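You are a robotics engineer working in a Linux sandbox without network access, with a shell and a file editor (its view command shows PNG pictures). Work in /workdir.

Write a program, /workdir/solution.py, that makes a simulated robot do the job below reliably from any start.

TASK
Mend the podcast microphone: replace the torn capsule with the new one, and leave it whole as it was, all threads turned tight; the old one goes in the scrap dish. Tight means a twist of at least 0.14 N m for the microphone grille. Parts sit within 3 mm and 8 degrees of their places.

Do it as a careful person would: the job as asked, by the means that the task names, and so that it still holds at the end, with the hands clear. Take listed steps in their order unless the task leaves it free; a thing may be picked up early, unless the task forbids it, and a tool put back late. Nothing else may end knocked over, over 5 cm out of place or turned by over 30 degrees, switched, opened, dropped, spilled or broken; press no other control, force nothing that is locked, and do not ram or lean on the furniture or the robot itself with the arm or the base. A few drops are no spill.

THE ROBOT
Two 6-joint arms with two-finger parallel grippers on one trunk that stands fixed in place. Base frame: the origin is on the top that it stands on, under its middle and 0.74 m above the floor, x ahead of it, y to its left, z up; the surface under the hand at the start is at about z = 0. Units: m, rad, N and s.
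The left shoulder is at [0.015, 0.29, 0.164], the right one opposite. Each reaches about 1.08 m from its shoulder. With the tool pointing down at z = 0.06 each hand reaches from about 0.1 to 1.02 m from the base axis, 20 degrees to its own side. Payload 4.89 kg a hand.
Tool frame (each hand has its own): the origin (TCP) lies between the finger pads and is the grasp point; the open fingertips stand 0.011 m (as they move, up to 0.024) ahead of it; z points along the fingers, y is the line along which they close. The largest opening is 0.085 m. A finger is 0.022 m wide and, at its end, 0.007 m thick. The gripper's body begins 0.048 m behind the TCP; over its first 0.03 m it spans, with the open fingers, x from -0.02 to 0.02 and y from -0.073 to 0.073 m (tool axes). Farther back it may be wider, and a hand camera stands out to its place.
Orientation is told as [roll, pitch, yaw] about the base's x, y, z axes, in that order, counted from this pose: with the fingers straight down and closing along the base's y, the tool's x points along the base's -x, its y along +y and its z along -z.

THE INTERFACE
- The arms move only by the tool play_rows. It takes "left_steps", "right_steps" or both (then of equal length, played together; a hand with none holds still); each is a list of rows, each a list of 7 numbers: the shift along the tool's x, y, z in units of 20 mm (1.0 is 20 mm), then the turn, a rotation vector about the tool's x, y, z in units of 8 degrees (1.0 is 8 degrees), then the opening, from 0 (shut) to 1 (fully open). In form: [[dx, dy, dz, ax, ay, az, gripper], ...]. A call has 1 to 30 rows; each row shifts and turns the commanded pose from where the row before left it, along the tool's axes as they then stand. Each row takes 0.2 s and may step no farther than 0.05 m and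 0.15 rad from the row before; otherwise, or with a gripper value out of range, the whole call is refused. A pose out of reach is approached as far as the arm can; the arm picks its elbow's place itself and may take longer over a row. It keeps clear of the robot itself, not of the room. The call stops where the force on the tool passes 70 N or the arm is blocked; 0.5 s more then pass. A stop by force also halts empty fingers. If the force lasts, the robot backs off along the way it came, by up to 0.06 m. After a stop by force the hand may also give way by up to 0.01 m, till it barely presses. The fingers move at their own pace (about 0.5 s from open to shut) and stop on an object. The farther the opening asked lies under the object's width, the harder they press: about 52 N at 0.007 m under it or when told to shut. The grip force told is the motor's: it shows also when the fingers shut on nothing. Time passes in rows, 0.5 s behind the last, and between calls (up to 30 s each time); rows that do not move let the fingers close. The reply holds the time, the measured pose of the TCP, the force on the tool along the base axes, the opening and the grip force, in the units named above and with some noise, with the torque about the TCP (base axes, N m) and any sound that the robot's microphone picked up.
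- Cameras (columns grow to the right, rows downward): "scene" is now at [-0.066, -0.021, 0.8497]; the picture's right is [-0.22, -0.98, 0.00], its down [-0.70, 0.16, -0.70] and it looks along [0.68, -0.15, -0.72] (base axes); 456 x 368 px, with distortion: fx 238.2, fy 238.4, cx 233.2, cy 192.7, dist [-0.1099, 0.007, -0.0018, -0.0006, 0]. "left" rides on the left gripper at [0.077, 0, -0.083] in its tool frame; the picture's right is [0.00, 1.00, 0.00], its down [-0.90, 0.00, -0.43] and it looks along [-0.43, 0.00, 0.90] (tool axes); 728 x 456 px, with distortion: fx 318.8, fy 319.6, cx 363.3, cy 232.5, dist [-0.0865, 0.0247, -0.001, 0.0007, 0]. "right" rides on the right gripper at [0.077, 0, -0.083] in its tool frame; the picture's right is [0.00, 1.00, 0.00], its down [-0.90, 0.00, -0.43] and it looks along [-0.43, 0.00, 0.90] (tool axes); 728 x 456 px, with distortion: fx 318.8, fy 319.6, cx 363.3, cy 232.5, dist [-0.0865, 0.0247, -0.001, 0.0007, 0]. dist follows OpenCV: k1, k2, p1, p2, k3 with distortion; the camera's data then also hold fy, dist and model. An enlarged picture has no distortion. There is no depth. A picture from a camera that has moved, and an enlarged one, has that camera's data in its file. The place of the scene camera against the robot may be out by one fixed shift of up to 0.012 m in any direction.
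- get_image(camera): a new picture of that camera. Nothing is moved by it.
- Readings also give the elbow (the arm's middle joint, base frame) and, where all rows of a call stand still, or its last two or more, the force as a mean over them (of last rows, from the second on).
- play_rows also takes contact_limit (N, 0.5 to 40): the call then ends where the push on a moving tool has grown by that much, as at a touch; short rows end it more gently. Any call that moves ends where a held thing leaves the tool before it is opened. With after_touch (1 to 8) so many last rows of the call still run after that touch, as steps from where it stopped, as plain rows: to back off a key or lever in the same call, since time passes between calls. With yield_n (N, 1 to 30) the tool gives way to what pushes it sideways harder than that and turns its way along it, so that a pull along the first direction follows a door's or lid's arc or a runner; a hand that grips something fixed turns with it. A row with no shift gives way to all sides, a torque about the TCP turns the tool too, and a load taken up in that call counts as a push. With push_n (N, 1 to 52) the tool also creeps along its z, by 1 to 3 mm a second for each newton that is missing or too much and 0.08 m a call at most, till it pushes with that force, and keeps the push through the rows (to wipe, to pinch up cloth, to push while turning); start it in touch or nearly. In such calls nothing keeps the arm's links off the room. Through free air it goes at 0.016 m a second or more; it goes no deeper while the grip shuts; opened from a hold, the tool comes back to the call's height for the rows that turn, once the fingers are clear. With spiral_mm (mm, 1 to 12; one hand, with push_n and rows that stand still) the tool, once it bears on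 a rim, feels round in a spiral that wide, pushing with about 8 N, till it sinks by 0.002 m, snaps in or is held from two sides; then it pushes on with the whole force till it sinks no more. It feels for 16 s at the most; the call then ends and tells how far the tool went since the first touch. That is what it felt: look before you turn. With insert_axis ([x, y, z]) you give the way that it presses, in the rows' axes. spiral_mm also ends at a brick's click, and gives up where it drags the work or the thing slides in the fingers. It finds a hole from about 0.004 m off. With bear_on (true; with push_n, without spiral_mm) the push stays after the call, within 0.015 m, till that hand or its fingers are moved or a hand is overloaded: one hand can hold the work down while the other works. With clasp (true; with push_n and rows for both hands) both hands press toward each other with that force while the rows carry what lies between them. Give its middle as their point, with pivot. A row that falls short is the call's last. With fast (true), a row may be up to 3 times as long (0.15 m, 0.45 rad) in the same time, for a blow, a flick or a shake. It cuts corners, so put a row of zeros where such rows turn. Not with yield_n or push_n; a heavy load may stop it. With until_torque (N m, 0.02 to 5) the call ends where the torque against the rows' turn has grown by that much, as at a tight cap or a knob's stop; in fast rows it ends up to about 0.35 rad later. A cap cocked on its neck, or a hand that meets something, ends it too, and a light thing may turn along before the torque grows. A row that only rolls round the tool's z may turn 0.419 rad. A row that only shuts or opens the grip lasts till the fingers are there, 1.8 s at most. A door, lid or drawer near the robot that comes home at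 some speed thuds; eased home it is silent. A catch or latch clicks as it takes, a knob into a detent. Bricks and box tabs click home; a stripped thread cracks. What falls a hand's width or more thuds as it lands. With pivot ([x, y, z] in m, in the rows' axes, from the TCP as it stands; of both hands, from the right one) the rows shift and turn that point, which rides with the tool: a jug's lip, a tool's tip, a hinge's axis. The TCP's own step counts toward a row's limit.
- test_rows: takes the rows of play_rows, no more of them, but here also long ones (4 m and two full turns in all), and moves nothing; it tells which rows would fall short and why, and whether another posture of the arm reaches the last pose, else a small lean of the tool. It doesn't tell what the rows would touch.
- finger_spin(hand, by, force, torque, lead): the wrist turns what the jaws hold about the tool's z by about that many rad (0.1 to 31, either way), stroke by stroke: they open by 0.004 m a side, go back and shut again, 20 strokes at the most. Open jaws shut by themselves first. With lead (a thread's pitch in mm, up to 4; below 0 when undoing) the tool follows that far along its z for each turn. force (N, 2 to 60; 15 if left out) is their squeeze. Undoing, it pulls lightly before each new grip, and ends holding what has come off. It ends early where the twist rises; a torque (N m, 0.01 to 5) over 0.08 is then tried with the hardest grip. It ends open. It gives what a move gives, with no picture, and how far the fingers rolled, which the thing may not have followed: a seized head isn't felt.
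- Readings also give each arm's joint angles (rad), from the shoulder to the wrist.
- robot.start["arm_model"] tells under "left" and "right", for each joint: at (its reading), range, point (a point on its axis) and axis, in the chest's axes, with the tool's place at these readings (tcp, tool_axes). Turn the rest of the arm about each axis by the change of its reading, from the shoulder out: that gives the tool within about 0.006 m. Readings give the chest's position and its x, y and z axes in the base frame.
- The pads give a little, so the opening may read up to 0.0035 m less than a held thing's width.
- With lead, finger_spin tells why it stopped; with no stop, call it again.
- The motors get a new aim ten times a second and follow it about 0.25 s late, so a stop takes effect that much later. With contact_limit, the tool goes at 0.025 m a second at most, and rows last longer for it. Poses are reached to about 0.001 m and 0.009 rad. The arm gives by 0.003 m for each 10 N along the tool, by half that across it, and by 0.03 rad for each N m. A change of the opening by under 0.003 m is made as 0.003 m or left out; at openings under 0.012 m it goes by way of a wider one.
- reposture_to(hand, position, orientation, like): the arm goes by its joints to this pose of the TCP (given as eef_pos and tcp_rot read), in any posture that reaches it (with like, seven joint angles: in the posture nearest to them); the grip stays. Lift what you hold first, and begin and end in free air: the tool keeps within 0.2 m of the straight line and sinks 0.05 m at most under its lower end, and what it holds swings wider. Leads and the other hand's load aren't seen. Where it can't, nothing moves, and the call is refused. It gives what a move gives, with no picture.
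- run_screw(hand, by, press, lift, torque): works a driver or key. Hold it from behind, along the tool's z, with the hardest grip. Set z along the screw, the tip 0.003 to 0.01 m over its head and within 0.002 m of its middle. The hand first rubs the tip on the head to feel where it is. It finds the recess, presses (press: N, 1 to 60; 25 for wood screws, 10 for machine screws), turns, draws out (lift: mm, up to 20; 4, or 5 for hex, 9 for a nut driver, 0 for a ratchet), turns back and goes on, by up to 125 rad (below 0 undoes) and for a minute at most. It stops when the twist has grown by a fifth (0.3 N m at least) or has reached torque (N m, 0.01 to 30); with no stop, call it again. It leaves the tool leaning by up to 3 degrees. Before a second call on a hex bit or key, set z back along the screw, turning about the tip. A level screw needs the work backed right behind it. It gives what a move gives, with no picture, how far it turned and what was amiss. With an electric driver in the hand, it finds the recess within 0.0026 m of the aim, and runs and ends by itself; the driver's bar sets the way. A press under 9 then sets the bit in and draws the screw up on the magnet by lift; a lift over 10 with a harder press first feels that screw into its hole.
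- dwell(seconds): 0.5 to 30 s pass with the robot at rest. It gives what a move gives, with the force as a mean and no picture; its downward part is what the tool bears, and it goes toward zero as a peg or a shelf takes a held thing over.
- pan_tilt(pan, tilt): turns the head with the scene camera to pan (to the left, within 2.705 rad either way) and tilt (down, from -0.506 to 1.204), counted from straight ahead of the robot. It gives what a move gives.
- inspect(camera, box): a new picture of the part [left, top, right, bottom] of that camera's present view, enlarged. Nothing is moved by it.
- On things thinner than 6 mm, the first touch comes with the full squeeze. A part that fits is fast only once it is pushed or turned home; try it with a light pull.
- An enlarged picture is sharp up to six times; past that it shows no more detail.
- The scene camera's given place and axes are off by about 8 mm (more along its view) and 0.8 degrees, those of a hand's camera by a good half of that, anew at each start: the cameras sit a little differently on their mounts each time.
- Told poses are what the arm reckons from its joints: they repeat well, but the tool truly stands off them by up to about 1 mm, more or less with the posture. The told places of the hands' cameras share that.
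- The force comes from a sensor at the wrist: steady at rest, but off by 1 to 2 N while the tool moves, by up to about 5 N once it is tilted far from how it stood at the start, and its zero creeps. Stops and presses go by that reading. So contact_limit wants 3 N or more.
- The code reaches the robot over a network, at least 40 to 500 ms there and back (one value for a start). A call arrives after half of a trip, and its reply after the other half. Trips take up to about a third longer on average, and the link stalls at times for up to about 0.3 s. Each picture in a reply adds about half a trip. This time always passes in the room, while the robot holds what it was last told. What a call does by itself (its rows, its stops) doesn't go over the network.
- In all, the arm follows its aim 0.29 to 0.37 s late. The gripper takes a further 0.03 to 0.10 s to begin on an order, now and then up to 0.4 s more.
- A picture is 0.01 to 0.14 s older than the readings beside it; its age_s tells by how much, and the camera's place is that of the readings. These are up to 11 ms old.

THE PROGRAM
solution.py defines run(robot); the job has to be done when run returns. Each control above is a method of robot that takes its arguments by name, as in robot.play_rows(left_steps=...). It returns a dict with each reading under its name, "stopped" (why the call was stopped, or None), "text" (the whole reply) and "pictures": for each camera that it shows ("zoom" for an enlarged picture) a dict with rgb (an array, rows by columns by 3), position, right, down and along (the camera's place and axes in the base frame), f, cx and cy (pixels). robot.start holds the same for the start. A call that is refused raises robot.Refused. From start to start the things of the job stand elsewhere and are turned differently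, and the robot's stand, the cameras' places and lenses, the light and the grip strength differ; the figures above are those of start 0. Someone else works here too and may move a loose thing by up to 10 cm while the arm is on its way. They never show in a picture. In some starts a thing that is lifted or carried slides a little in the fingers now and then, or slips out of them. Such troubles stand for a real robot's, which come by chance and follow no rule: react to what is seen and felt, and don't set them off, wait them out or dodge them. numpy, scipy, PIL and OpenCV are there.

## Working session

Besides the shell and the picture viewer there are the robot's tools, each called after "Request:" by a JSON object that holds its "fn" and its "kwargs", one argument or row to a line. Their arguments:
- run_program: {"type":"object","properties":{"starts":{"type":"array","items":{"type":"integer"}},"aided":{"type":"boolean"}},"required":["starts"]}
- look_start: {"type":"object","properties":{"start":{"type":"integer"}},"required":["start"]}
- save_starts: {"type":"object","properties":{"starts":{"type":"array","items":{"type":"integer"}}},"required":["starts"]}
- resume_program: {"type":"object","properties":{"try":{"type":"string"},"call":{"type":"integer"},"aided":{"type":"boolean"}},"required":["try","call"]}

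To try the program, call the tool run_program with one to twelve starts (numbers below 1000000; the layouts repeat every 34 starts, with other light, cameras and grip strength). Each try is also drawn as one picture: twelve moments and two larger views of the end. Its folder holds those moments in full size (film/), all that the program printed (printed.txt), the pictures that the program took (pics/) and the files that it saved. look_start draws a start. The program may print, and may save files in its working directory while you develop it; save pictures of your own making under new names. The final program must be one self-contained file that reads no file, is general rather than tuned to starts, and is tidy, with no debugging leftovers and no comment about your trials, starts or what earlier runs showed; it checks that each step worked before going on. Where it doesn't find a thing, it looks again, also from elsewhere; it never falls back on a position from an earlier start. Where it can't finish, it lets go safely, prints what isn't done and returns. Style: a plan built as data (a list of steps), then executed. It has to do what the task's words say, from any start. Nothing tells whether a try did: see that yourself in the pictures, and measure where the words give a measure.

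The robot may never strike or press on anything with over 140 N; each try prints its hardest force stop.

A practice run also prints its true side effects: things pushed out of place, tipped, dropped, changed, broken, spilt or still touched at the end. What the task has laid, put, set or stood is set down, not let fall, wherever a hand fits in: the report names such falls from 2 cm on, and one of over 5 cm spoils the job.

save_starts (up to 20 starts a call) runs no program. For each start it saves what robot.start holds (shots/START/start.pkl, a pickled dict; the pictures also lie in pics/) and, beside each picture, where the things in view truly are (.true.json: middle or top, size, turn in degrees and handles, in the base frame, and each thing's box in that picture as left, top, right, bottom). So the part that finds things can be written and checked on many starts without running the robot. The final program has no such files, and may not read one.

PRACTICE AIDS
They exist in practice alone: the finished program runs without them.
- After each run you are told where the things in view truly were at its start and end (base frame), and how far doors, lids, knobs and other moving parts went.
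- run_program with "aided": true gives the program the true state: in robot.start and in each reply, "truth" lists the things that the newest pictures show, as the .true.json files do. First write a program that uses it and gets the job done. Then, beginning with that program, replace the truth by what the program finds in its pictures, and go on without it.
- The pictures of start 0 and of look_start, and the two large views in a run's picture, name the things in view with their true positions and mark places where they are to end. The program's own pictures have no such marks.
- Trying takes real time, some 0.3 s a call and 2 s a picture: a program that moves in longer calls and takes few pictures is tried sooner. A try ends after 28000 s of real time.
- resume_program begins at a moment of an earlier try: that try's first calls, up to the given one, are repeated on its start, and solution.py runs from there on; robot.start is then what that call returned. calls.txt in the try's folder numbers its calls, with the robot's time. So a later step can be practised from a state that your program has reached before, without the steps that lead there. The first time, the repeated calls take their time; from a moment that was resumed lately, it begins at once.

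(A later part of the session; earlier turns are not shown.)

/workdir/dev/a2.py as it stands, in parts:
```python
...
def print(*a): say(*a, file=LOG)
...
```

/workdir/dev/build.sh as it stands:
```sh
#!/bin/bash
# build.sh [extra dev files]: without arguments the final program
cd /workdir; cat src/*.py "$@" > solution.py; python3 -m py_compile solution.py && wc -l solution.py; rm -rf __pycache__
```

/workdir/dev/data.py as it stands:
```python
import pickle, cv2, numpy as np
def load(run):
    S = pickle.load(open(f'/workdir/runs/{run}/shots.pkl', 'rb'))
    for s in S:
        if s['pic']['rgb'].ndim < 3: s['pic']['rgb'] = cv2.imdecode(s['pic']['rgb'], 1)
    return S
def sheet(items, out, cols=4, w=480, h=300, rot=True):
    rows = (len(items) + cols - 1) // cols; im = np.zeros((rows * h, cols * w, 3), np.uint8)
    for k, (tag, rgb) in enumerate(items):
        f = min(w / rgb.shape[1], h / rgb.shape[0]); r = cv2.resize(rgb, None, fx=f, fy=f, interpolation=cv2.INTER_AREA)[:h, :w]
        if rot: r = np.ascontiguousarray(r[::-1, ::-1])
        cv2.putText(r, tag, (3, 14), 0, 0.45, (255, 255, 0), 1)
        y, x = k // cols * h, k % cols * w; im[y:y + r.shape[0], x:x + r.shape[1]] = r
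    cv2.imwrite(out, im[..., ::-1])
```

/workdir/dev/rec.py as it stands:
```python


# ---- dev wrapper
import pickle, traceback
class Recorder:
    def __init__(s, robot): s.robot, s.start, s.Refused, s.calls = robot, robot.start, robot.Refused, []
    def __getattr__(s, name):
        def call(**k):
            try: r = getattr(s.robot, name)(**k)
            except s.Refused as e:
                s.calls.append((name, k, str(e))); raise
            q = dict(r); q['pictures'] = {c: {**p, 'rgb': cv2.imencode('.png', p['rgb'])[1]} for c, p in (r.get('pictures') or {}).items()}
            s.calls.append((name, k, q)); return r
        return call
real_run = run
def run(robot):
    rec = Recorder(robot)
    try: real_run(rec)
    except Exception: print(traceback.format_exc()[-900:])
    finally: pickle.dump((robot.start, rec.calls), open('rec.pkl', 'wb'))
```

Request:
{"fn": "run_program", "kwargs": {
  "starts": [44,45,46,47,48,49,50,51,52,53,54,55]
}}

```text
start 44: the program ran to its end; ended at 550 s after 348 calls; force stops 0; side effects: none; picture: runs/029_start44/film.png
truly, at the start (base frame, m): foam windscreen middle [0.59, -0.015, 0.164], turned 90.0 degrees; new capsule middle [0.62, 0.185, 0.045], turned 90.0 degrees; microphone grille middle [0.59, -0.015, 0.153], turned 90.0 degrees; scrap dish top [0.61, -0.215, 0.014], turned 90.0 degrees; scrap dish middle [0.61, -0.215, 0.021], turned 90.0 degrees; podcast microphone middle [0.59, -0.015, 0.074], turned 90.0 degrees; podcast microphone tray middle [0.52, -0.015, 0.016], turned 90.0 degrees
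truly, at the end (base frame, m): foam windscreen middle [0.592, -0.017, 0.164], turned -4.0 degrees; new capsule middle [0.591, -0.016, 0.151], turned 90.0 degrees; microphone grille middle [0.591, -0.016, 0.153], turned 105.0 degrees; torn capsule middle [0.607, -0.216, 0.02], turned -161.0 degrees; scrap dish top [0.61, -0.215, 0.014], turned 90.0 degrees; podcast microphone middle [0.591, -0.016, 0.074], turned 91.0 degrees; podcast microphone tray middle [0.52, -0.015, 0.016], turned 90.0 degrees; scrap dish middle [0.61, -0.215, 0.021], turned 90.0 degrees
The microphone is mended.

start 45: the program ran to its end; ended at 570 s after 350 calls; force stops 0; side effects: none; picture: runs/029_start45/film.png
truly, at the start (base frame, m): foam windscreen middle [0.59, 0.035, 0.164], turned 90.0 degrees; new capsule middle [0.62, 0.235, 0.045], turned 90.0 degrees; microphone grille middle [0.59, 0.035, 0.153], turned 90.0 degrees; scrap dish top [0.61, -0.165, 0.014], turned 90.0 degrees; scrap dish middle [0.61, -0.165, 0.021], turned 90.0 degrees; podcast microphone middle [0.59, 0.035, 0.074], turned 90.0 degrees; podcast microphone tray middle [0.52, 0.035, 0.016], turned 90.0 degrees
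truly, at the end (base frame, m): foam windscreen middle [0.59, 0.035, 0.164], turned 3.0 degrees; new capsule middle [0.59, 0.035, 0.151], turned 92.0 degrees; microphone grille middle [0.59, 0.035, 0.153], turned 103.0 degrees; torn capsule middle [0.603, -0.16, 0.02], turned -141.0 degrees; scrap dish top [0.61, -0.165, 0.014], turned 90.0 degrees; podcast microphone middle [0.59, 0.035, 0.074], turned 92.0 degrees; podcast microphone tray middle [0.52, 0.035, 0.016], turned 90.0 degrees; scrap dish middle [0.61, -0.165, 0.021], turned 90.0 degrees
The microphone is mended.

start 46: the program ran to its end; ended at 622 s after 350 calls; force stops 0; side effects: none; picture: runs/029_start46/film.png
truly, at the start (base frame, m): foam windscreen middle [0.59, 0.035, 0.164], turned 90.0 degrees; new capsule middle [0.62, 0.235, 0.045], turned 90.0 degrees; microphone grille middle [0.59, 0.035, 0.153], turned 90.0 degrees; scrap dish top [0.61, -0.165, 0.014], turned 90.0 degrees; podcast microphone middle [0.59, 0.035, 0.074], turned 90.0 degrees; podcast microphone tray middle [0.52, 0.035, 0.016], turned 90.0 degrees; scrap dish middle [0.61, -0.165, 0.021], turned 90.0 degrees; reel deck zero button middle [0.592, -0.625, 0.154], slid to -0.0 (shut 0.0, open 0.002); reel deck stop button middle [0.634, -0.625, 0.154], slid to -0.0 (shut 0.0, open 0.002)
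truly, at the end (base frame, m): foam windscreen middle [0.589, 0.035, 0.164], turned -2.0 degrees; new capsule middle [0.59, 0.035, 0.151], turned 91.0 degrees; microphone grille middle [0.59, 0.035, 0.153], turned 105.0 degrees; torn capsule middle [0.605, -0.158, 0.02], turned -155.0 degrees; scrap dish top [0.61, -0.165, 0.014], turned 90.0 degrees; podcast microphone middle [0.59, 0.035, 0.074], turned 91.0 degrees; podcast microphone tray middle [0.52, 0.035, 0.016], turned 90.0 degrees; scrap dish middle [0.61, -0.165, 0.021], turned 90.0 degrees; microphone leaflet middle [0.214, 0.023, 0.133], turned 95.0 degrees
truly, parts that move: reel deck zero button slides from 0 (shut) to 2 (open) mm: -0 at the start, -0 to -0 on the way, -0 at the end; reel deck stop button slides from 0 (shut) to 2 (open) mm: -0 at the start, -0 to -0 on the way, -0 at the end
The microphone is mended.

start 47: the program ran to its end; ended at 697 s after 349 calls; force stops 0; side effects: none; picture: runs/029_start47/film.png
truly, at the start (base frame, m): foam windscreen middle [0.59, -0.015, 0.164], turned 90.0 degrees; new capsule middle [0.62, 0.185, 0.045], turned 90.0 degrees; microphone grille middle [0.59, -0.015, 0.153], turned 90.0 degrees; scrap dish top [0.61, -0.215, 0.014], turned 90.0 degrees; scrap dish middle [0.61, -0.215, 0.021], turned 90.0 degrees; podcast microphone middle [0.59, -0.015, 0.074], turned 90.0 degrees; podcast microphone tray middle [0.52, -0.015, 0.016], turned 90.0 degrees
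truly, at the end (base frame, m): foam windscreen middle [0.593, -0.013, 0.164], turned -4.0 degrees; new capsule middle [0.593, -0.013, 0.151], turned 88.0 degrees; microphone grille middle [0.593, -0.013, 0.153], turned 108.0 degrees; torn capsule middle [0.61, -0.207, 0.02], turned -131.0 degrees; scrap dish top [0.61, -0.215, 0.014], turned 90.0 degrees; podcast microphone middle [0.593, -0.013, 0.074], turned 88.0 degrees; podcast microphone tray middle [0.52, -0.015, 0.016], turned 90.0 degrees; scrap dish middle [0.61, -0.215, 0.021], turned 90.0 degrees
The microphone is mended.

start 48: the program ran to its end; ended at 632 s after 344 calls; force stops 0; side effects: none; picture: runs/029_start48/film.png
truly, at the start (base frame, m): foam windscreen middle [0.54, -0.065, 0.164], turned 90.0 degrees; new capsule middle [0.57, 0.135, 0.045], turned 90.0 degrees; microphone grille middle [0.54, -0.065, 0.153], turned 90.0 degrees; scrap dish top [0.56, -0.265, 0.014], turned 90.0 degrees; scrap dish middle [0.56, -0.265, 0.021], turned 90.0 degrees; podcast microphone middle [0.54, -0.065, 0.074], turned 90.0 degrees; podcast microphone tray middle [0.47, -0.065, 0.016], turned 90.0 degrees
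truly, at the end (base frame, m): foam windscreen middle [0.541, -0.067, 0.164], turned -4.0 degrees; new capsule middle [0.541, -0.067, 0.151], turned 91.0 degrees; microphone grille middle [0.541, -0.067, 0.153], turned 103.0 degrees; torn capsule middle [0.558, -0.266, 0.02], turned -155.0 degrees; scrap dish top [0.56, -0.265, 0.014], turned 90.0 degrees; podcast microphone middle [0.541, -0.067, 0.074], turned 91.0 degrees; podcast microphone tray middle [0.47, -0.065, 0.016], turned 90.0 degrees; scrap dish middle [0.56, -0.265, 0.021], turned 90.0 degrees; microphone leaflet middle [0.175, -0.01, 0.133], turned 93.0 degrees
The microphone is mended.

start 49: the program ran to its end; ended at 617 s after 358 calls; force stops 0; side effects: none; picture: runs/029_start49/film.png
truly, at the start (base frame, m): foam windscreen middle [0.59, -0.015, 0.164], turned 90.0 degrees; new capsule middle [0.62, 0.185, 0.045], turned 90.0 degrees; microphone grille middle [0.59, -0.015, 0.153], turned 90.0 degrees; scrap dish top [0.61, -0.215, 0.014], turned 90.0 degrees; scrap dish middle [0.61, -0.215, 0.021], turned 90.0 degrees; podcast microphone middle [0.59, -0.015, 0.074], turned 90.0 degrees; podcast microphone tray middle [0.52, -0.015, 0.016], turned 90.0 degrees
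truly, at the end (base frame, m): foam windscreen middle [0.589, -0.015, 0.164], turned 0.0 degrees; new capsule middle [0.59, -0.015, 0.151], turned 92.0 degrees; microphone grille middle [0.59, -0.015, 0.153], turned 112.0 degrees; torn capsule middle [0.604, -0.209, 0.02], turned -166.0 degrees; scrap dish top [0.61, -0.215, 0.014], turned 90.0 degrees; podcast microphone middle [0.59, -0.015, 0.074], turned 92.0 degrees; podcast microphone tray middle [0.52, -0.015, 0.016], turned 90.0 degrees; scrap dish middle [0.61, -0.215, 0.021], turned 90.0 degrees
The microphone is mended.

start 50: the program ran to its end; ended at 523 s after 356 calls; force stops 0; side effects: none; picture: runs/029_start50/film.png
truly, at the start (base frame, m): foam windscreen middle [0.59, -0.065, 0.164], turned 90.0 degrees; new capsule middle [0.62, 0.135, 0.045], turned 90.0 degrees; microphone grille middle [0.59, -0.065, 0.153], turned 90.0 degrees; scrap dish top [0.61, -0.265, 0.014], turned 90.0 degrees; scrap dish middle [0.61, -0.265, 0.021], turned 90.0 degrees; podcast microphone middle [0.59, -0.065, 0.074], turned 90.0 degrees; podcast microphone tray middle [0.52, -0.065, 0.016], turned 90.0 degrees; microphone leaflet middle [0.194, -0.138, 0.133], turned 89.0 degrees
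truly, at the end (base frame, m): foam windscreen middle [0.592, -0.064, 0.164], turned -1.0 degrees; new capsule middle [0.592, -0.064, 0.151], turned 92.0 degrees; microphone grille middle [0.592, -0.064, 0.153], turned 112.0 degrees; torn capsule middle [0.605, -0.257, 0.02], turned -153.0 degrees; scrap dish top [0.61, -0.265, 0.014], turned 90.0 degrees; podcast microphone middle [0.592, -0.064, 0.074], turned 92.0 degrees; podcast microphone tray middle [0.52, -0.065, 0.016], turned 90.0 degrees; scrap dish middle [0.61, -0.265, 0.021], turned 90.0 degrees
The microphone is mended.

start 51: the program ran to its end; ended at 659 s after 350 calls; force stops 0; side effects: none; picture: runs/029_start51/film.png
truly, at the start (base frame, m): foam windscreen middle [0.54, -0.065, 0.164], turned 90.0 degrees; new capsule middle [0.57, 0.135, 0.045], turned 90.0 degrees; microphone grille middle [0.54, -0.065, 0.153], turned 90.0 degrees; scrap dish top [0.56, -0.265, 0.014], turned 90.0 degrees; podcast microphone middle [0.54, -0.065, 0.074], turned 90.0 degrees; scrap dish middle [0.56, -0.265, 0.021], turned 90.0 degrees; podcast microphone tray middle [0.47, -0.065, 0.016], turned 90.0 degrees; microphone leaflet middle [0.178, -0.096, 0.133], turned 86.0 degrees
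truly, at the end (base frame, m): foam windscreen middle [0.542, -0.065, 0.164], turned 4.0 degrees; new capsule middle [0.542, -0.065, 0.151], turned 90.0 degrees; microphone grille middle [0.542, -0.065, 0.153], turned 100.0 degrees; torn capsule middle [0.558, -0.257, 0.02], turned -151.0 degrees; scrap dish top [0.56, -0.265, 0.014], turned 90.0 degrees; podcast microphone middle [0.542, -0.065, 0.074], turned 90.0 degrees; podcast microphone tray middle [0.47, -0.065, 0.016], turned 90.0 degrees; scrap dish middle [0.56, -0.265, 0.021], turned 90.0 degrees; microphone leaflet middle [0.178, -0.096, 0.133], turned 86.0 degrees
The microphone is mended.

start 52: the program ran to its end; ended at 586 s after 352 calls; force stops 0; side effects: none; picture: runs/029_start52/film.png
truly, at the start (base frame, m): foam windscreen middle [0.59, -0.065, 0.164], turned 90.0 degrees; new capsule middle [0.62, 0.135, 0.045], turned 90.0 degrees; microphone grille middle [0.59, -0.065, 0.153], turned 90.0 degrees; scrap dish top [0.61, -0.265, 0.014], turned 90.0 degrees; scrap dish middle [0.61, -0.265, 0.021], turned 90.0 degrees; podcast microphone middle [0.59, -0.065, 0.074], turned 90.0 degrees; podcast microphone tray middle [0.52, -0.065, 0.016], turned 90.0 degrees
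truly, at the end (base frame, m): foam windscreen middle [0.593, -0.065, 0.164], turned 3.0 degrees; new capsule middle [0.593, -0.065, 0.151], turned 92.0 degrees; microphone grille middle [0.593, -0.065, 0.153], turned 118.0 degrees; torn capsule middle [0.608, -0.256, 0.02], turned -155.0 degrees; scrap dish top [0.61, -0.265, 0.014], turned 90.0 degrees; podcast microphone middle [0.593, -0.065, 0.074], turned 92.0 degrees; podcast microphone tray middle [0.52, -0.065, 0.016], turned 90.0 degrees; scrap dish middle [0.61, -0.265, 0.021], turned 90.0 degrees
The microphone is mended.

start 53: the program ran to its end; ended at 583 s after 355 calls; force stops 0; side effects: none; picture: runs/029_start53/film.png
truly, at the start (base frame, m): foam windscreen middle [0.59, -0.015, 0.164], turned 90.0 degrees; new capsule middle [0.62, 0.185, 0.045], turned 90.0 degrees; microphone grille middle [0.59, -0.015, 0.153], turned 90.0 degrees; scrap dish top [0.61, -0.215, 0.014], turned 90.0 degrees; scrap dish middle [0.61, -0.215, 0.021], turned 90.0 degrees; podcast microphone middle [0.59, -0.015, 0.074], turned 90.0 degrees
truly, at the end (base frame, m): foam windscreen middle [0.587, -0.012, 0.164], turned -1.0 degrees; new capsule middle [0.588, -0.012, 0.151], turned 92.0 degrees; microphone grille middle [0.588, -0.012, 0.153], turned 89.0 degrees; torn capsule middle [0.603, -0.208, 0.02], turned -155.0 degrees; scrap dish top [0.61, -0.215, 0.014], turned 90.0 degrees; podcast microphone middle [0.588, -0.012, 0.074], turned 92.0 degrees; podcast microphone tray middle [0.52, -0.015, 0.016], turned 90.0 degrees; scrap dish middle [0.61, -0.215, 0.021], turned 90.0 degrees
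The microphone is mended.

start 54: the program ran to its end; ended at 540 s after 374 calls; force stops 0; side effects: none; picture: runs/029_start54/film.png
truly, at the start (base frame, m): foam windscreen middle [0.54, -0.065, 0.164], turned 90.0 degrees; new capsule middle [0.57, 0.135, 0.045], turned 90.0 degrees; microphone grille middle [0.54, -0.065, 0.153], turned 90.0 degrees; scrap dish top [0.56, -0.265, 0.014], turned 90.0 degrees; scrap dish middle [0.56, -0.265, 0.021], turned 90.0 degrees; microphone leaflet middle [0.181, -0.002, 0.133], turned 93.0 degrees; podcast microphone middle [0.54, -0.065, 0.074], turned 90.0 degrees
truly, at the end (base frame, m): foam windscreen middle [0.54, -0.065, 0.164], turned 10.0 degrees; new capsule middle [0.539, -0.065, 0.151], turned 100.0 degrees; microphone grille middle [0.539, -0.065, 0.153], turned 76.0 degrees; torn capsule middle [0.556, -0.258, 0.02], turned -163.0 degrees; scrap dish top [0.56, -0.265, 0.014], turned 90.0 degrees; podcast microphone middle [0.539, -0.065, 0.074], turned 99.0 degrees; podcast microphone tray middle [0.47, -0.065, 0.016], turned 90.0 degrees; scrap dish middle [0.56, -0.265, 0.021], turned 90.0 degrees; microphone leaflet middle [0.181, -0.002, 0.133], turned 93.0 degrees
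Setback in the step "take off the grille": the grille has left the fingers.
The microphone is mended.

start 55: the program ran to its end; ended at 674 s after 348 calls; force stops 0; side effects: none; picture: runs/029_start55/film.png
truly, at the start (base frame, m): foam windscreen middle [0.59, -0.015, 0.164], turned 90.0 degrees; new capsule middle [0.62, 0.185, 0.045], turned 90.0 degrees; microphone grille middle [0.59, -0.015, 0.153], turned 90.0 degrees; scrap dish top [0.61, -0.215, 0.014], turned 90.0 degrees; scrap dish middle [0.61, -0.215, 0.021], turned 90.0 degrees; podcast microphone middle [0.59, -0.015, 0.074], turned 90.0 degrees; podcast microphone tray middle [0.52, -0.015, 0.016], turned 90.0 degrees
truly, at the end (base frame, m): foam windscreen middle [0.591, -0.014, 0.164], turned -7.0 degrees; new capsule middle [0.59, -0.014, 0.151], turned 92.0 degrees; microphone grille middle [0.59, -0.014, 0.153], turned 105.0 degrees; torn capsule middle [0.605, -0.208, 0.02], turned -155.0 degrees; scrap dish top [0.61, -0.215, 0.014], turned 90.0 degrees; podcast microphone middle [0.59, -0.014, 0.074], turned 91.0 degrees; podcast microphone tray middle [0.52, -0.015, 0.016], turned 90.0 degrees; scrap dish middle [0.61, -0.215, 0.021], turned 90.0 degrees
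The microphone is mended.
```

```bash
cd /workdir; cp solution.py dev/solution_029.py; ls runs/029_start54 runs/029_start54/film; head -c 1500 runs/029_start54/calls.txt; wc -l runs/029_start54/calls.txt; du -sh runs; df -h /workdir | tail -1
```

```text
runs/029_start54:
calls.txt
film
film.png
pics
printed.txt
solution.py

runs/029_start54/film:
00_0s.png
01_23s.png
02_50s.png
03_79s.png
04_104s.png
05_135s.png
06_171s.png
07_218s.png
08_272s.png
09_364s.png
10_451s.png
11_540s.png
1 2.9 s play_rows
2 5.9 s play_rows
3 6.9 s play_rows
4 7.0 s inspect
5 10.4 s play_rows
6 11.4 s play_rows
7 12.5 s play_rows
8 12.5 s inspect
9 14.1 s play_rows
10 16.1 s play_rows
11 16.2 s inspect
12 17.5 s play_rows
13 20.6 s play_rows
14 20.6 s inspect
15 22.0 s play_rows
16 23.0 s play_rows
17 25.0 s play_rows
18 25.1 s inspect
19 30.2 s play_rows
20 30.2 s inspect
21 33.9 s play_rows
22 35.1 s play_rows
23 36.5 s play_rows
24 37.5 s play_rows
25 37.6 s inspect
26 41.1 s play_rows
27 42.1 s play_rows
28 42.2 s inspect
29 45.6 s play_rows
30 46.6 s play_rows
31 46.6 s inspect
32 49.9 s play_rows
33 51.1 s play_rows
34 54.6 s play_rows
35 56.4 s play_rows
36 57.2 s play_rows
37 61.2 s play_rows
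38 62.9 s play_rows
39 64.3 s play_rows
40 65.7 s play_rows
41 66.9 s play_rows
42 68.0 s play_rows
43 69.1 s play_rows
44 70.2 s play_rows
45 71.8 s play_rows
46 73.2 s play_rows
47 74.2 s play_rows
48 75.7 s play_rows
49 77.1 s play_rows
50 77.2 s inspect
51 77.2 s inspect
52 79.3 s play_rows
53 82.4 s play_rows
54 83.4 s play_rows
55 83.4 s inspect
56 85.7 s play_rows
57 86.8 s play_rows
58 89.0 s play_rows
59 90.0 s play_rows
60 91.3 s play_rows
61 91.3 s inspect
62 92.9 s play_rows
63 95.0 s play_rows
64 96.0 s play_rows
65 96.0 s inspect
66 98.6 s play_rows
67 99.6 s play_rows
68 103.2 s play_rows
69 104.2 s play_rows
70 105.5 s play_rows
71 106.7 s play_rows
72 107.9 s play_rows
73 109.2 s play_rows
74 112.6 s play_rows
75 113.8 s play_rows
76 115.0 s play_rows
77 116.3 s p374 runs/029_start54/calls.txt
3.0G	runs
/dev/vda        252G  5.7G   76G   7% /
```

View /workdir/runs/029_start54/film.png

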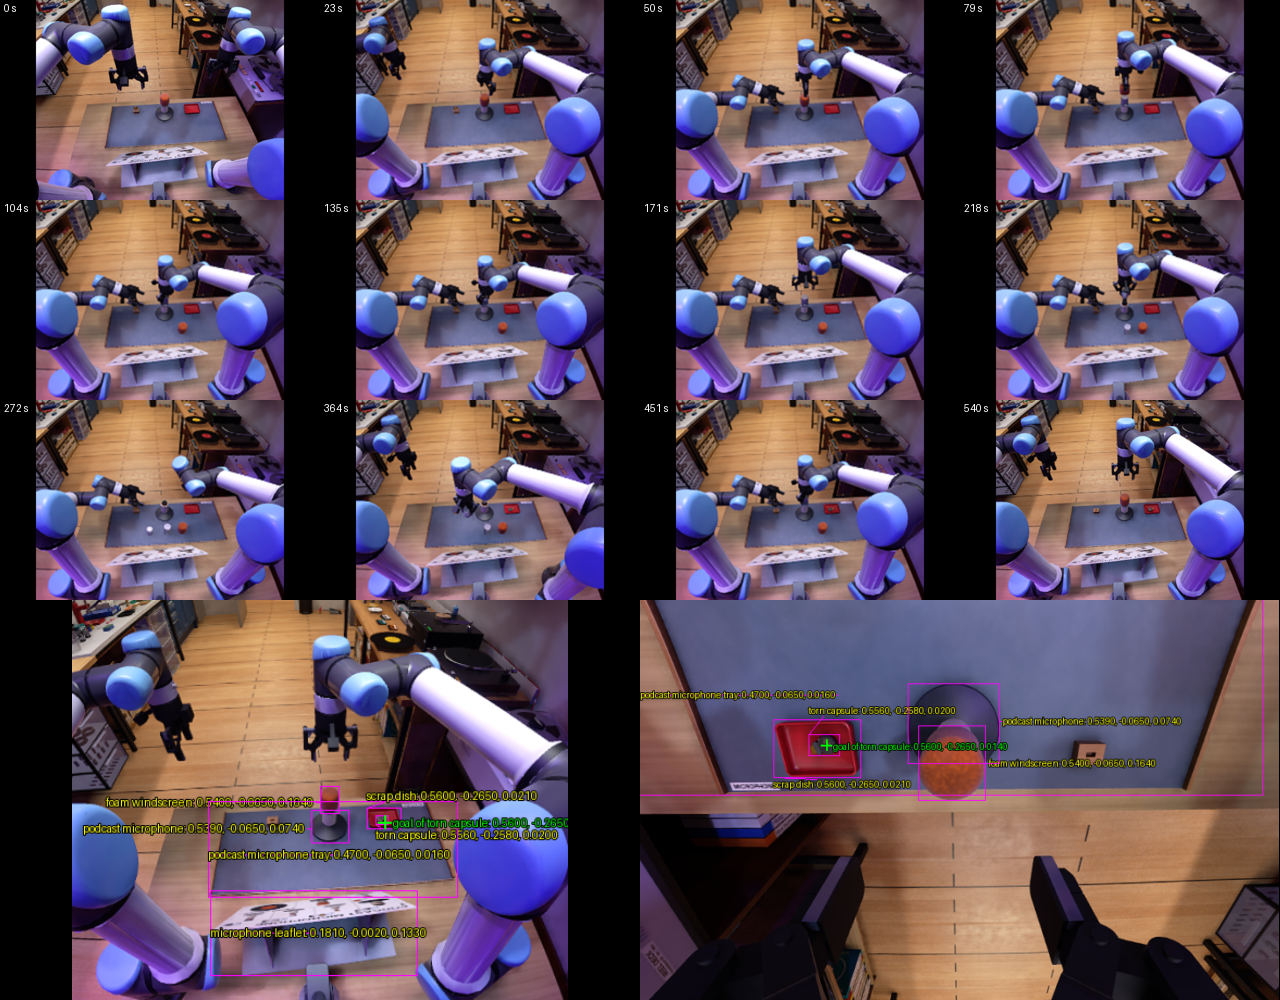

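```bash
cd /workdir; cat dev/held.py | head -40; ls runs | sed 's/_start.*//' | sort | uniq -c | tr '\n' ' '; ls runs/*/rec.pkl | wc -l; python3 - <<'E'
import pickle
s,c=pickle.load(open('/workdir/runs/028_start41/rec.pkl','rb'))
print(c[200][2]['truth'][0])
print([t['name'] for t in c[200][2]['truth']])
E
```

```text
import pickle,sys,numpy as np,glob
def show(run,name,a,b):
    start,calls=pickle.load(open(f'/workdir/runs/{run}/rec.pkl','rb'))
    for i,(n,k,r) in enumerate(calls,1):
        if n=='play_rows' and a<=r['time']<=b and 'right_steps' in k:
            T={t['name']:t for t in r['truth'] if 'centre' in t}; t=T.get(name)
            print(i,r['time'],len(k['right_steps']),r['right_eef_pos'],r['right_gripper_width'],r['right_gripper_force'],t and (np.round((np.array(t['centre'])-r['right_eef_pos'])*1e3).tolist(),t['tilt']),r.get('heard') or '',(r['stopped'] or '')[:50])
if __name__=='__main__': show(sys.argv[1],sys.argv[2],float(sys.argv[3]),float(sys.argv[4]))
      1 002       1 004       1 005       1 006       1 007       2 008       1 009       1 010       1 011       6 012       3 013      12 014       1 015       1 016       1 017       1 018      12 019       1 020       1 021       4 022       1 023      12 024      12 025       1 026       1 027      12 028      12 029 40
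{'name': 'foam windscreen', 'centre': [0.444, -0.071, 0.042], 'size': [0.06, 0.06, 0.064], 'yaw': 2.0, 'tilt': 0, 'foot_top_z': [0.01, 0.074]}
['foam windscreen', 'new capsule', 'microphone grille', 'scrap dish', 'podcast microphone', 'podcast microphone tray', 'scrap dish', 'microphone leaflet']
```

```bash
cd /workdir; cat runs/028_start41/printed.txt | cut -c1-150 | uniq -c; cat dev/ov.py; cat dev/replay.py; grep -n -i "review\|discover\|confirm\|pick_up\|Setback" /tmp/log_028_start41.txt | cut -c1-170 | sed -n 1,60p
```

```text
      1 Setback in the step "put on the pop screen": the pop screen is not where it was.
      7 Setback in the step "put on the pop screen": the pop screen has fallen over.
      1 Not done: put on the pop screen; screw on the grille; put on the foam.
"""ov.py RUN ids... [-c cols] [-w width]: sheet of overlays -> /tmp/s.png"""
import sys; sys.path.insert(0,'/workdir/dev')
from data import *
a=sys.argv[1:]; opt={'-c':4,'-w':480}
for k in opt:
    if k in a: i=a.index(k); opt[k]=int(a[i+1]); del a[i:i+2]
items=[]
for x in a:
    if 'start' in x: OV=pickle.load(open(f'/tmp/ov_{x}.pkl','rb')); continue
    ids=range(int(x.split('-')[0]),min(int(x.split('-')[-1])+1,len(OV)))
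    items+=[(OV[i][0],cv2.imdecode(OV[i][1],1)) for i in ids]
sheet(items,'/tmp/s.png',cols=opt['-c'],w=opt['-w'],h=opt['-w']*456//728+1)
"""replay.py RUN [cur]: replays a recorded try with logging into /tmp/log_RUN.txt; overlays in /tmp/ov_RUN.pkl"""
import sys, pickle, cv2, numpy as np, glob, time, builtins
run=sys.argv[1]; cur='cur' in sys.argv[2:]
start,calls=pickle.load(open(f'/workdir/runs/{run}/rec.pkl','rb'))
src=''.join(open(f).read() for f in sorted(glob.glob('/workdir/src/*.py'))) if cur else open(f'/workdir/runs/{run}/solution.py').read().split('# ---- dev wrapper')[0]
LOG=open(f'/tmp/log_{run}.txt','w'); np.set_printoptions(precision=1,suppress=True,linewidth=220,floatmode='fixed')
def log(*a): builtins.print(*a,file=LOG)
G={'print':lambda *a: log('!!',*a)}; exec(compile(src,'sol','exec'),G)
NAME={'torn capsule':'torn capsule','new capsule':'new capsule','pop screen':'inner pop screen','grille':'microphone grille','foam':'foam windscreen','microphone':'podcast microphone','dish':'scrap dish'}
truth={}; OV=[]; last=[start]
class End(BaseException): pass
class Robot:
    class Refused(Exception): pass
    def __init__(s): s.start=start; s.i=0
    def __getattr__(s,name):
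        def call(**k):
            if s.i>=len(calls): raise End
            n,kk,r=calls[s.i]; s.i+=1
            if n!=name: log('DIVERGED',s.i,n,name); raise End
            if isinstance(r,str): log('REFUSED',r); raise s.Refused(r)
            r=dict(r); r['pictures']={c:{**p,'rgb':cv2.imdecode(p['rgb'],1)} for c,p in r['pictures'].items()}
            for t in r.get('truth') or []:
                if 'centre' in t: truth[t['name']]=t
            if name=='play_rows':
                h='left' if 'left_steps' in k else 'right'; last[0]=r
                log(f"   . #{s.i} t{r['time']} {h[0]} n{len(k[h+'_steps'])}",r[h+'_eef_pos'],r[h+'_tcp_rot'],'F',r.get(h+'_mean force',r[h+'_contact_force']),'Tz',r[h+'_torque'][2],'w',r[h+'_gripper_width'],'g',r[h+'_gripper_force'],r.get('heard') or '',(r['stopped'] or '')[11:75])
            return r
        return call
def err(b):
    t=truth.get(NAME.get(getattr(b,'name',''),''))
    if not t: return str(b.position*1e3)
    c=b.middle if b.name!='microphone' else b.position+[0,0,0.064]
    return f"err {(c-t['centre'])*1e3} yaw {G['heading'](b.axes)/G['DEG']:.1f}/{t['yaw']-90:.0f} tilt {b.tilt/G['DEG']:.1f}/{t['tilt']}"
def draw(view,bodies,tag):
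    im=(255*(view.rgb/255.)**0.7).astype(np.uint8)
    for b in bodies:
        l,n=view.outline(b,5)
        for u,v in view.project(l@b.axes.T+b.position):
            if abs(u)<5000 and abs(v)<5000: cv2.circle(im,(int(round(u*16)),int(round(v*16))),18,(0,255,0),-1,cv2.LINE_AA,4)
    OV.append((f'{len(OV)} {tag}',cv2.imencode('.jpg',im)[1])); return len(OV)-1
fit0=G['fit']
def fit(views,bodies,freedom,*a,**k):
    fit0(views,bodies,freedom,*a,**k); who=sys._getframe(1).f_code.co_name; who=sys._getframe(2).f_code.co_name if who=='seen' else who
    if who=='measure': return
    ids=[draw(v,bodies,who+' '+getattr(bodies[-1],'name','')) for v in views]
    log(f'  > {who} ov{ids}',' | '.join(f"{getattr(b,'name','?')} ag {[round(float(v.agreement(b)[0]),2) for v in views]} {err(b)}" for b in bodies),*[f'mount {m.position*1e3}' for m in freedom if not m.solids])
G['fit']=fit
VIEWS=[]; view0=G['Bench'].view
def view(bench,arm,*a,**k):
    v=view0(bench,arm,*a,**k); import copy
    st=[]; f=sys._getframe(1)
    while f and f.f_code.co_name!='carry_out':
        if f.f_code.co_name not in('g','<genexpr>','<listcomp>'): st.append(f.f_code.co_name)
        f=f.f_back
    VIEWS.append(dict(who=st,side=arm.side,pic=dict(rgb=cv2.imencode('.png',v.rgb)[1],position=v.origin,right=v.axes[0],down=v.axes[1],along=v.axes[2],f=v.f,cx=v.middle[0],cy=v.middle[1]),
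        mount=(arm.mount.position.copy(),arm.mount.axes.copy()),arms={x.side:(x.position,x.axes,x.width) for x in (bench.hand,bench.helper)},
        things={n:(t.position.copy(),t.axes.copy(),t.state) for n,t in bench.things.items()},stack=[p.name for p in bench.mic.stack],truth=copy.deepcopy(truth),ov=len(OV)))
    LAST[:]=LAST[-1:]+[v]; return v
G['Bench'].view=view
measure0=G['Bench'].measure; LAST=[]
def measure(bench,part,*a,**k):
    r=measure0(bench,part,*a,**k); vs=LAST[-2:]
    log(f'  > measure ov{[draw(v,[bench.mic,part],part.name) for v in vs]} mic {err(bench.mic)[4:22]} | {part.name} {r:.2f} {[round(float(v.agreement(part)[0]),2) for v in vs]} {err(part)}'); return r
G['Bench'].measure=measure
def wrap(f):
    def g(bench,thing):
        t=time.process_time(); log(f'== {f.__name__} {thing.name} t{last[0]["time"]}'); return f(bench,thing)
    return g
for st in G['PLAN']:
    for k in st.ways: st.ways[k]=wrap(st.ways[k])
t0=time.time()
try: G['run'](Robot())
except End: log('END OF RECORD')
except Exception:
    import traceback; log(traceback.format_exc())
log('cpu',round(time.time()-t0)); LOG.close(); pickle.dump(VIEWS,open(f'/tmp/views_{run}.pkl','wb')); pickle.dump(OV,open(f'/tmp/ov_{run}.pkl','wb'))
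5:  > discover ov[0] microphone ag [0.87] err [-3.7  3.7  0.0] yaw -0.0/0 tilt 0.0/0
25:  > discover ov[7] dish ag [0.75] err [-5.0  1.1 -0.0] yaw 2.3/0 tilt 0.0/0
28:  > discover ov[8] holder ag [0.54] [620.4 234.2  10.0]
32:  > confirm ov[9] microphone ag [0.93] err [-0.3 -0.5  0.0] yaw -0.0/0 tilt 0.0/0
60:  > confirm ov[12] foam ag [0.92] err [-0.5 -0.8 -0.0] yaw -90.4/-88 tilt 0.2/0
65:  > confirm ov[13] microphone ag [0.91] err [ 0.6 -0.7  0.0] yaw -0.0/1 tilt 0.0/0
107:  > confirm ov[16] foam ag [0.81] err [-1.4 -0.8 -0.0] yaw -90.4/-88 tilt 0.2/0
113:  > confirm ov[17] grille ag [0.83] err [ 0.7 -0.3 -0.0] yaw 175.5/-27 tilt 0.4/0
118:  > confirm ov[18] microphone ag [0.91] err [ 0.5 -0.5  0.0] yaw -0.0/1 tilt 0.0/0
127:  > confirm ov[21] grille ag [0.83] err [-1.2 -0.2 -0.0] yaw 175.4/-27 tilt 0.4/0
128:  > confirm ov[22] foam ag [0.83] err [-2.2 -0.6 -0.0] yaw -90.4/-88 tilt 0.2/0
129:  > confirm ov[23] dish ag [0.76] err [-5.3  0.3 -0.0] yaw 2.0/0 tilt 0.0/0
134:  > confirm ov[24] pop screen ag [0.92] err [ 0.1 -0.0 -0.0] yaw -0.1/1 tilt 0.2/0
139:  > confirm ov[25] microphone ag [0.84] err [ 0.3 -0.5  0.0] yaw 1.5/1 tilt 0.0/0
148:  > confirm ov[27] microphone ag [0.81] err [-0.2 -0.1  0.0] yaw 1.5/1 tilt 0.0/0
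164:  > confirm ov[29] dish ag [0.68] err [-1.5  1.3 -0.0] yaw -0.3/0 tilt 0.0/0
173:  > confirm ov[30] torn capsule ag [0.71] err [ 0.4 -0.5  0.0] yaw 116.1/-245 tilt 90.0/90
174:== pick_up new capsule t268.4
181:  > confirm ov[31] new capsule ag [0.66] err [ 2.8 -0.7 -0.5] yaw -1.8/0 tilt 0.0/0
190:  > confirm ov[33] microphone ag [0.92] err [ 0.3 -0.5  0.0] yaw 1.2/1 tilt 0.0/0
219:== pick_up pop screen t341.3
223:  > confirm ov[41] pop screen ag [0.87] err [-0.1 -0.4 -0.0] yaw -0.1/1 tilt 0.2/0
224:  > confirm ov[42] grille ag [0.8] err [-0.9 -0.4 -0.0] yaw 175.4/-27 tilt 0.4/0
225:  > confirm ov[43] foam ag [0.83] err [-2.0 -0.8 -0.0] yaw -90.5/-88 tilt 0.2/0
228:  > confirm ov[44] pop screen ag [0.06] err [-32.7  99.3   6.0] yaw -0.1/-243 tilt 0.2/90
229:!! Setback in the step "put on the pop screen": the pop screen is not where it was.
236:  > discover ov[45] pop screen ag [0.33] err [  2.5 -10.4   6.0] yaw 0.0/-243 tilt 0.0/90
237:  > discover ov[46] pop screen ag [0.67] err [-0.7 -0.3 -0.0] yaw -62.0/-243 tilt 90.0/90
238:== pick_up pop screen t361.2
240:  > confirm ov[47] pop screen ag [0.68] err [-0.3 -0.2 -0.0] yaw -62.9/-243 tilt 90.0/90
241:  > confirm ov[48] grille ag [0.88] err [-0.4 -0.1 -0.0] yaw 175.4/-27 tilt 0.4/0
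242:  > confirm ov[49] foam ag [0.85] err [-1.3 -0.4 -0.0] yaw -90.5/-88 tilt 0.2/0
243:  > confirm ov[50] microphone ag [0.83] err [-0.6 -1.2  0.0] yaw 0.1/1 tilt 0.0/0
244:  > confirm ov[51] dish ag [0.75] err [-0.2  2.2 -0.0] yaw 0.1/0 tilt 0.0/0
245:!! Setback in the step "put on the pop screen": the pop screen has fallen over.
250:  > discover ov[52] pop screen ag [0.29] err [-4.1  1.0  6.0] yaw -0.0/-243 tilt 0.0/90
251:  > discover ov[53] pop screen ag [0.64] err [ 1.5 -3.9 -0.0] yaw 118.6/-243 tilt 90.0/90
252:== pick_up pop screen t371.1
255:  > confirm ov[54] pop screen ag [0.63] err [ 1.7 -4.1 -0.0] yaw 117.3/-243 tilt 90.0/90
256:  > confirm ov[55] grille ag [0.88] err [-0.3 -0.1 -0.0] yaw 175.5/-27 tilt 0.4/0
257:  > confirm ov[56] foam ag [0.85] err [-1.4 -0.3 -0.0] yaw -90.5/-88 tilt 0.2/0
258:  > confirm ov[57] microphone ag [0.82] err [-0.6 -1.1  0.0] yaw 0.1/1 tilt 0.0/0
259:!! Setback in the step "put on the pop screen": the pop screen has fallen over.
265:  > discover ov[58] pop screen ag [0.21] err [-0.3  0.8  6.0] yaw -0.0/-243 tilt 0.0/90
266:  > discover ov[59] pop screen ag [0.65] err [ 1.6 -4.2 -0.0] yaw 119.2/-243 tilt 90.0/90
267:== pick_up pop screen t384.1
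269:  > confirm ov[60] pop screen ag [0.66] err [ 1.8 -4.4 -0.0] yaw 117.5/-243 tilt 90.0/90
270:  > confirm ov[61] grille ag [0.87] err [-0.2 -0.3 -0.0] yaw 175.6/-27 tilt 0.4/0
271:  > confirm ov[62] foam ag [0.85] err [-1.3 -0.6 -0.0] yaw -90.5/-88 tilt 0.2/0
272:  > confirm ov[63] microphone ag [0.82] err [-0.5 -1.5  0.0] yaw 0.2/1 tilt 0.0/0
273:!! Setback in the step "put on the pop screen": the pop screen has fallen over.
279:  > discover ov[64] pop screen ag [0.28] err [ 1.0 -5.9  6.0] yaw -0.0/-243 tilt 0.0/90
280:  > discover ov[65] pop screen ag [0.64] err [ 1.7 -4.2 -0.0] yaw 119.3/-243 tilt 90.0/90
281:== pick_up pop screen t395.6
284:  > confirm ov[66] pop screen ag [0.67] err [ 1.6 -4.3 -0.0] yaw 117.6/-243 tilt 90.0/90
285:  > confirm ov[67] grille ag [0.88] err [-0.4 -0.1 -0.0] yaw 175.6/-27 tilt 0.4/0
286:  > confirm ov[68] foam ag [0.85] err [-1.5 -0.4 -0.0] yaw -90.5/-88 tilt 0.2/0
287:  > confirm ov[69] microphone ag [0.81] err [-0.7 -1.3  0.0] yaw 0.4/1 tilt 0.0/0
288:!! Setback in the step "put on the pop screen": the pop screen has fallen over.
295:  > discover ov[70] pop screen ag [0.23] err [-0.1  1.3  6.0] yaw -0.0/-243 tilt 0.0/90
```

```bash
cd /workdir; cat > dev/moves.py <<'E'
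"""moves.py GLOB: jumps of things that were not in the fingers"""
import pickle,sys,glob,numpy as np
for f in sorted(glob.glob(f'/workdir/runs/{sys.argv[1]}/rec.pkl')):
    s,c=pickle.load(open(f,'rb')); last={}; tcp=None; near={}
    M=[t for t in s.get('truth',[]) if t['name']=='podcast microphone']
    if not M: continue
    M=np.array(M[0]['centre'])*[1,1,0]; yaws=[]
    for i,(n,k,r) in enumerate(c,1):
        if isinstance(r,str): continue
        if 'right_eef_pos' in r: tcp=np.array(r['right_eef_pos']); g=r['right_gripper_force']; tm=r['time']
        for nm in last:
            if g>0.4 and np.linalg.norm(last[nm][0]-tcp)<0.06: near[nm]=True
        for t in r.get('truth') or []:
            if 'centre' not in t: continue
            p=np.array(t['centre']); nm=t['name']
            if nm=='podcast microphone' and (not yaws or abs(yaws[-1][1]-t['yaw'])>=3): yaws.append((round(tm),t['yaw']))
            if nm in last and np.linalg.norm(p-last[nm][0])>0.015 and not near.get(nm) and p[2]<0.08 and last[nm][0][2]<0.08 and np.linalg.norm(p-tcp)>0.045:
                print(f.split('/')[3],i,f't{last[nm][1]}->{tm}',nm,np.round((last[nm][0]-M)*1e3),'->',np.round((p-M)*1e3),'tilt',t['tilt'],'tcp',np.round((tcp-M)*1e3))
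            last[nm]=(p,tm); near[nm]=g>0.4 and np.linalg.norm(p-tcp)<0.06
    if len(yaws)>1: print(f.split('/')[3],'mic yaw',yaws)
E
python3 dev/moves.py '02*'
```

```text
024_start3 214 t338.3->340.4 inner pop screen [-145.  103.   35.] -> [-80.  72.  35.] tilt 0 tcp [-144.  102.  108.]
025_start12 257 t431.3->434.1 microphone grille [-144.   -3.   43.] -> [-187.  -57.   43.] tilt 0 tcp [-143.   -2.  114.]
025_start12 258 t434.1->435.3 microphone grille [-187.  -57.   43.] -> [-200.  -73.   43.] tilt 0 tcp [-145.   -3.  114.]
025_start12 mic yaw [(3, 90.0), (199, 108.0)]
025_start30 52 t79.6->80.4 foam windscreen [-232.   15.   40.] -> [-282.   36.   30.] tilt 90 tcp [-146. -106.  246.]
025_start31 mic yaw [(3, 90.0), (232, 93.0)]
028_start12 213 t363.6->366.3 inner pop screen [-145.  104.   35.] -> [-86.  55.  35.] tilt 0 tcp [-144.  104.  108.]
028_start33 218 t356.6->359.2 inner pop screen [-145.  104.   35.] -> [-79. 138.  35.] tilt 0 tcp [-145.  103.  108.]
028_start38 218 t422.5->425.5 inner pop screen [-145.  104.   35.] -> [-82. 122.  35.] tilt 0 tcp [-144.  103.  107.]
028_start41 216 t349.3->351.4 inner pop screen [-146.  104.   35.] -> [-102.   34.   42.] tilt 36 tcp [-146.  103.  108.]
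028_start41 217 t351.4->352.5 inner pop screen [-102.   34.   42.] -> [-104.    3.   29.] tilt 90 tcp [-146.  104.  107.]
```

```bash
cd /workdir; python3 - <<'E'
import pickle,numpy as np
for run in ('025_start12',):
    s,c=pickle.load(open(f'runs/{run}/rec.pkl','rb'))
    for i,(n,k,r) in enumerate(c,1):
        if n=='play_rows' and 'right_steps' in k and 150<r['time']<215:
            T={t['name']:t for t in r['truth'] if 'centre' in t}
            m=T.get('podcast microphone'); g=T.get('microphone grille')
            print(i,r['time'],len(k['right_steps']),r['right_eef_pos'][2],r['right_tcp_rot'][2],r['right_gripper_width'],r['right_gripper_force'],'Fz',r['right_contact_force'][2],'Tz',r['right_torque'][2],m and m['yaw'],g and (g['centre'][2],g['yaw'],g['tilt']),r.get('heard') or '',(r['stopped'] or '')[:40])
E
cat runs/025_start12/printed.txt | cut -c1-150
```

```text
83 152.0 14 0.163 -2.185 0.0616 0.1 Fz 0.0 Tz -0.02 91.0 (0.156, -61.0, 0)  
84 153.2 1 0.1632 -2.187 0.0476 24.5 Fz 0.7 Tz -0.01 91.0 (0.156, -61.0, 0)  
85 156.8 14 0.1642 -3.072 0.0476 24.2 Fz -0.4 Tz -0.02 91.0 (0.157, -112.0, 0)  
86 158.3 3 0.1657 -3.072 0.0476 24.6 Fz -0.7 Tz -0.02 91.0 (0.158, -112.0, 0)  
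87 159.7 3 0.1669 -3.072 0.0476 24.3 Fz -1.1 Tz -0.01 91.0 (0.159, -112.0, 0)  
88 161.2 3 0.1681 -3.072 0.0476 24.8 Fz -1.3 Tz -0.02 91.0 (0.16, -112.0, 0)  
89 162.6 3 0.1691 -3.072 0.0476 24.4 Fz -0.6 Tz -0.01 91.0 (0.162, -112.0, 0)  
90 164.9 8 0.2427 -3.072 0.0416 0.1 Fz -0.1 Tz -0.02 91.0 (0.156, -113.0, 0)  stopped in row 8 (right hand): the held 
91 166.0 1 0.2426 -3.072 0.0416 0.0 Fz 0.0 Tz -0.03 91.0 (0.156, -113.0, 0)  
92 167.0 1 0.2426 -3.072 0.0416 0.0 Fz -0.4 Tz -0.03 91.0 (0.156, -113.0, 0)  
93 168.0 1 0.2426 -3.072 0.0416 0.1 Fz -0.3 Tz -0.03 91.0 (0.156, -113.0, 0)  
94 169.1 1 0.2426 -3.072 0.0416 0.0 Fz -0.3 Tz -0.03 91.0 (0.156, -113.0, 0)  
95 170.8 1 0.2426 -3.072 0.0375 0.0 Fz -0.5 Tz -0.03 91.0 (0.156, -113.0, 0)  
96 171.9 1 0.2426 -3.072 0.0375 0.1 Fz -0.2 Tz -0.03 91.0 (0.156, -113.0, 0)  
97 172.9 1 0.2426 -3.072 0.0375 0.0 Fz -0.1 Tz -0.03 91.0 (0.156, -113.0, 0)  
98 174.3 1 0.2426 -3.072 0.0515 0.1 Fz -0.2 Tz -0.03 91.0 (0.156, -113.0, 0)  
99 175.4 1 0.2598 -3.072 0.0515 0.1 Fz -0.2 Tz -0.01 91.0 (0.156, -113.0, 0)  
100 181.0 24 0.2551 0.0 0.0851 0.2 Fz 0.6 Tz 0.0 91.0 (0.156, -113.0, 0)  
101 182.3 2 0.256 0.002 0.0851 0.0 Fz -0.2 Tz -0.01 91.0 (0.156, -113.0, 0)  
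104 185.3 2 0.2385 0.002 0.0623 0.0 Fz 0.2 Tz 0.01 91.0 (0.156, -113.0, 0)  
105 186.6 2 0.2392 0.002 0.0623 0.1 Fz -0.2 Tz 0.0 91.0 (0.156, -113.0, 0)  
106 188.6 6 0.2392 -2.185 0.0623 0.0 Fz 0.2 Tz 0.0 91.0 (0.156, -113.0, 0)  
107 189.9 2 0.2392 -2.185 0.0623 0.0 Fz 0.2 Tz -0.01 91.0 (0.156, -113.0, 0)  
108 193.7 15 0.1671 -2.185 0.0623 0.0 Fz 0.6 Tz 0.0 91.0 (0.156, -113.0, 0)  
109 194.9 1 0.1675 -2.185 0.0467 24.2 Fz 0.9 Tz -0.01 91.0 (0.156, -113.0, 0)  
110 198.6 14 0.1682 -3.073 0.0467 25.7 Fz 0.0 Tz -0.14 108.0 (0.156, -95.0, 0)  
111 200.1 3 0.1683 -3.072 0.0467 24.4 Fz -3.6 Tz -0.09 108.0 (0.156, -95.0, 0)  
112 201.6 3 0.1706 -3.07 0.0467 24.8 Fz -0.8 Tz 0.0 108.0 (0.158, -95.0, 0)  
113 203.0 3 0.1714 -3.07 0.0467 24.6 Fz -1.5 Tz -0.02 108.0 (0.159, -95.0, 0)  
114 204.4 3 0.1731 -3.07 0.0467 24.6 Fz -1.0 Tz -0.01 108.0 (0.161, -95.0, 0)  
115 206.7 7 0.2425 -3.07 0.0467 24.8 Fz -1.6 Tz -0.02 108.0 (0.23, -95.0, 0)  
118 211.3 9 0.2419 0.004 0.0467 24.5 Fz -0.9 Tz -0.01 108.0 (0.23, 81.0, 0)  
119 212.4 1 0.2495 0.004 0.0467 24.3 Fz -1.0 Tz -0.02 108.0 (0.237, 81.0, 0)  
120 214.4 6 0.2499 0.004 0.0467 24.3 Fz -0.7 Tz 0.0 108.0 (0.238, 81.0, 0)  
Setback in the step "take off the grille": the grille has left the fingers.
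Setback in the step "screw on the grille": the grille is not where it was.
Setback in the step "put on the foam": the foam does not show as it should in the fingers.
Setback in the step "put on the foam": the foam does not show as it should in the fingers.
Setback in the step "put on the foam": the foam does not show as it should in the fingers.
Setback in the step "put on the foam": the foam does not show as it should in the fingers.
Setback in the step "put on the foam": the foam does not show as it should in the fingers.
Setback in the step "put on the foam": the foam does not show as it should in the fingers.
Setback in the step "put on the foam": the foam does not show as it should in the fingers.
Setback in the step "put on the foam": the foam does not show as it should in the fingers.
Setback in the step "put on the foam": the foam does not show as it should in the fingers.
Setback in the step "put on the foam": the foam does not show as it should in the fingers.
Setback in the step "put on the foam": the foam has left the fingers.
Not done: put on the foam.
```

```bash
cd /workdir; awk '{printf "%s:%s%s ", $1,$2,($4=="inspect"?"i":"")} NR==140{exit}' runs/029_start54/calls.txt | cut -c560-1500; echo; cat dev/exp_cock.py; grep -l "grille has left" runs/02[5-9]*/printed.txt
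```

```text
05.5 71:106.7 72:107.9 73:109.2 74:112.6 75:113.8 76:115.0 77:116.3 78:117.5 79:118.5 80:122.0 81:123.0 82:126.4 83:127.6 84:128.9 85:130.1 86:131.1 87:134.5 88:135.6 89:139.0 90:140.2 91:141.5 92:142.7 93:143.7 94:147.2 95:148.2 96:151.6 97:152.8 98:154.1 99:155.3 100:156.5 101:158.2 102:159.1 103:159.9 104:160.7 105:161.5 106:162.4 107:163.2 108:164.0 109:165.0 110:166.1 111:171.3 112:172.3 113:172.4i 114:172.5i 115:174.8 116:175.9 117:177.7 118:178.9 119:182.5 120:183.6 121:184.8 122:186.0 123:187.2 124:188.5 125:190.5 126:190.6i 127:190.6i 128:194.2 129:195.1 130:196.9 131:197.9 132:198.0i 133:200.2 134:201.2 135:203.4 136:204.4 137:205.7 138:205.7i 139:207.3 140:209.2 



def run(robot):
    r = dict(robot.start); r['pictures'] = {'right': {'position': np.zeros(3), 'right': AHEAD, 'down': LEFT, 'along': UP}}
    robot.start.setdefault('pictures', {}).setdefault('right', r['pictures']['right'])
    hand = Arm(robot, 'right', dict(robot.start)); hand.opening = 0.042
    def show(tag):
        T = {t['name']: t for t in hand.readings['truth'] if 'centre' in t}
        print(tag, hand.position, round(hand.push, 1), round(hand.twist, 2), [(T[n]['centre'], T[n]['yaw']) for n in ('microphone grille', 'podcast microphone') if n in T], hand.readings.get('heard'))
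    for i in range(14):
        hand.strain(0.0012); show(i)
        if hand.push < -14: break
runs/025_start12/printed.txt
runs/025_start26/printed.txt
runs/028_start30/printed.txt
runs/028_start37/printed.txt
runs/028_start42/printed.txt
runs/029_start54/printed.txt
```

```bash
cd /workdir; dev/build.sh dev/rec.py
```

```text
1322 solution.py
```

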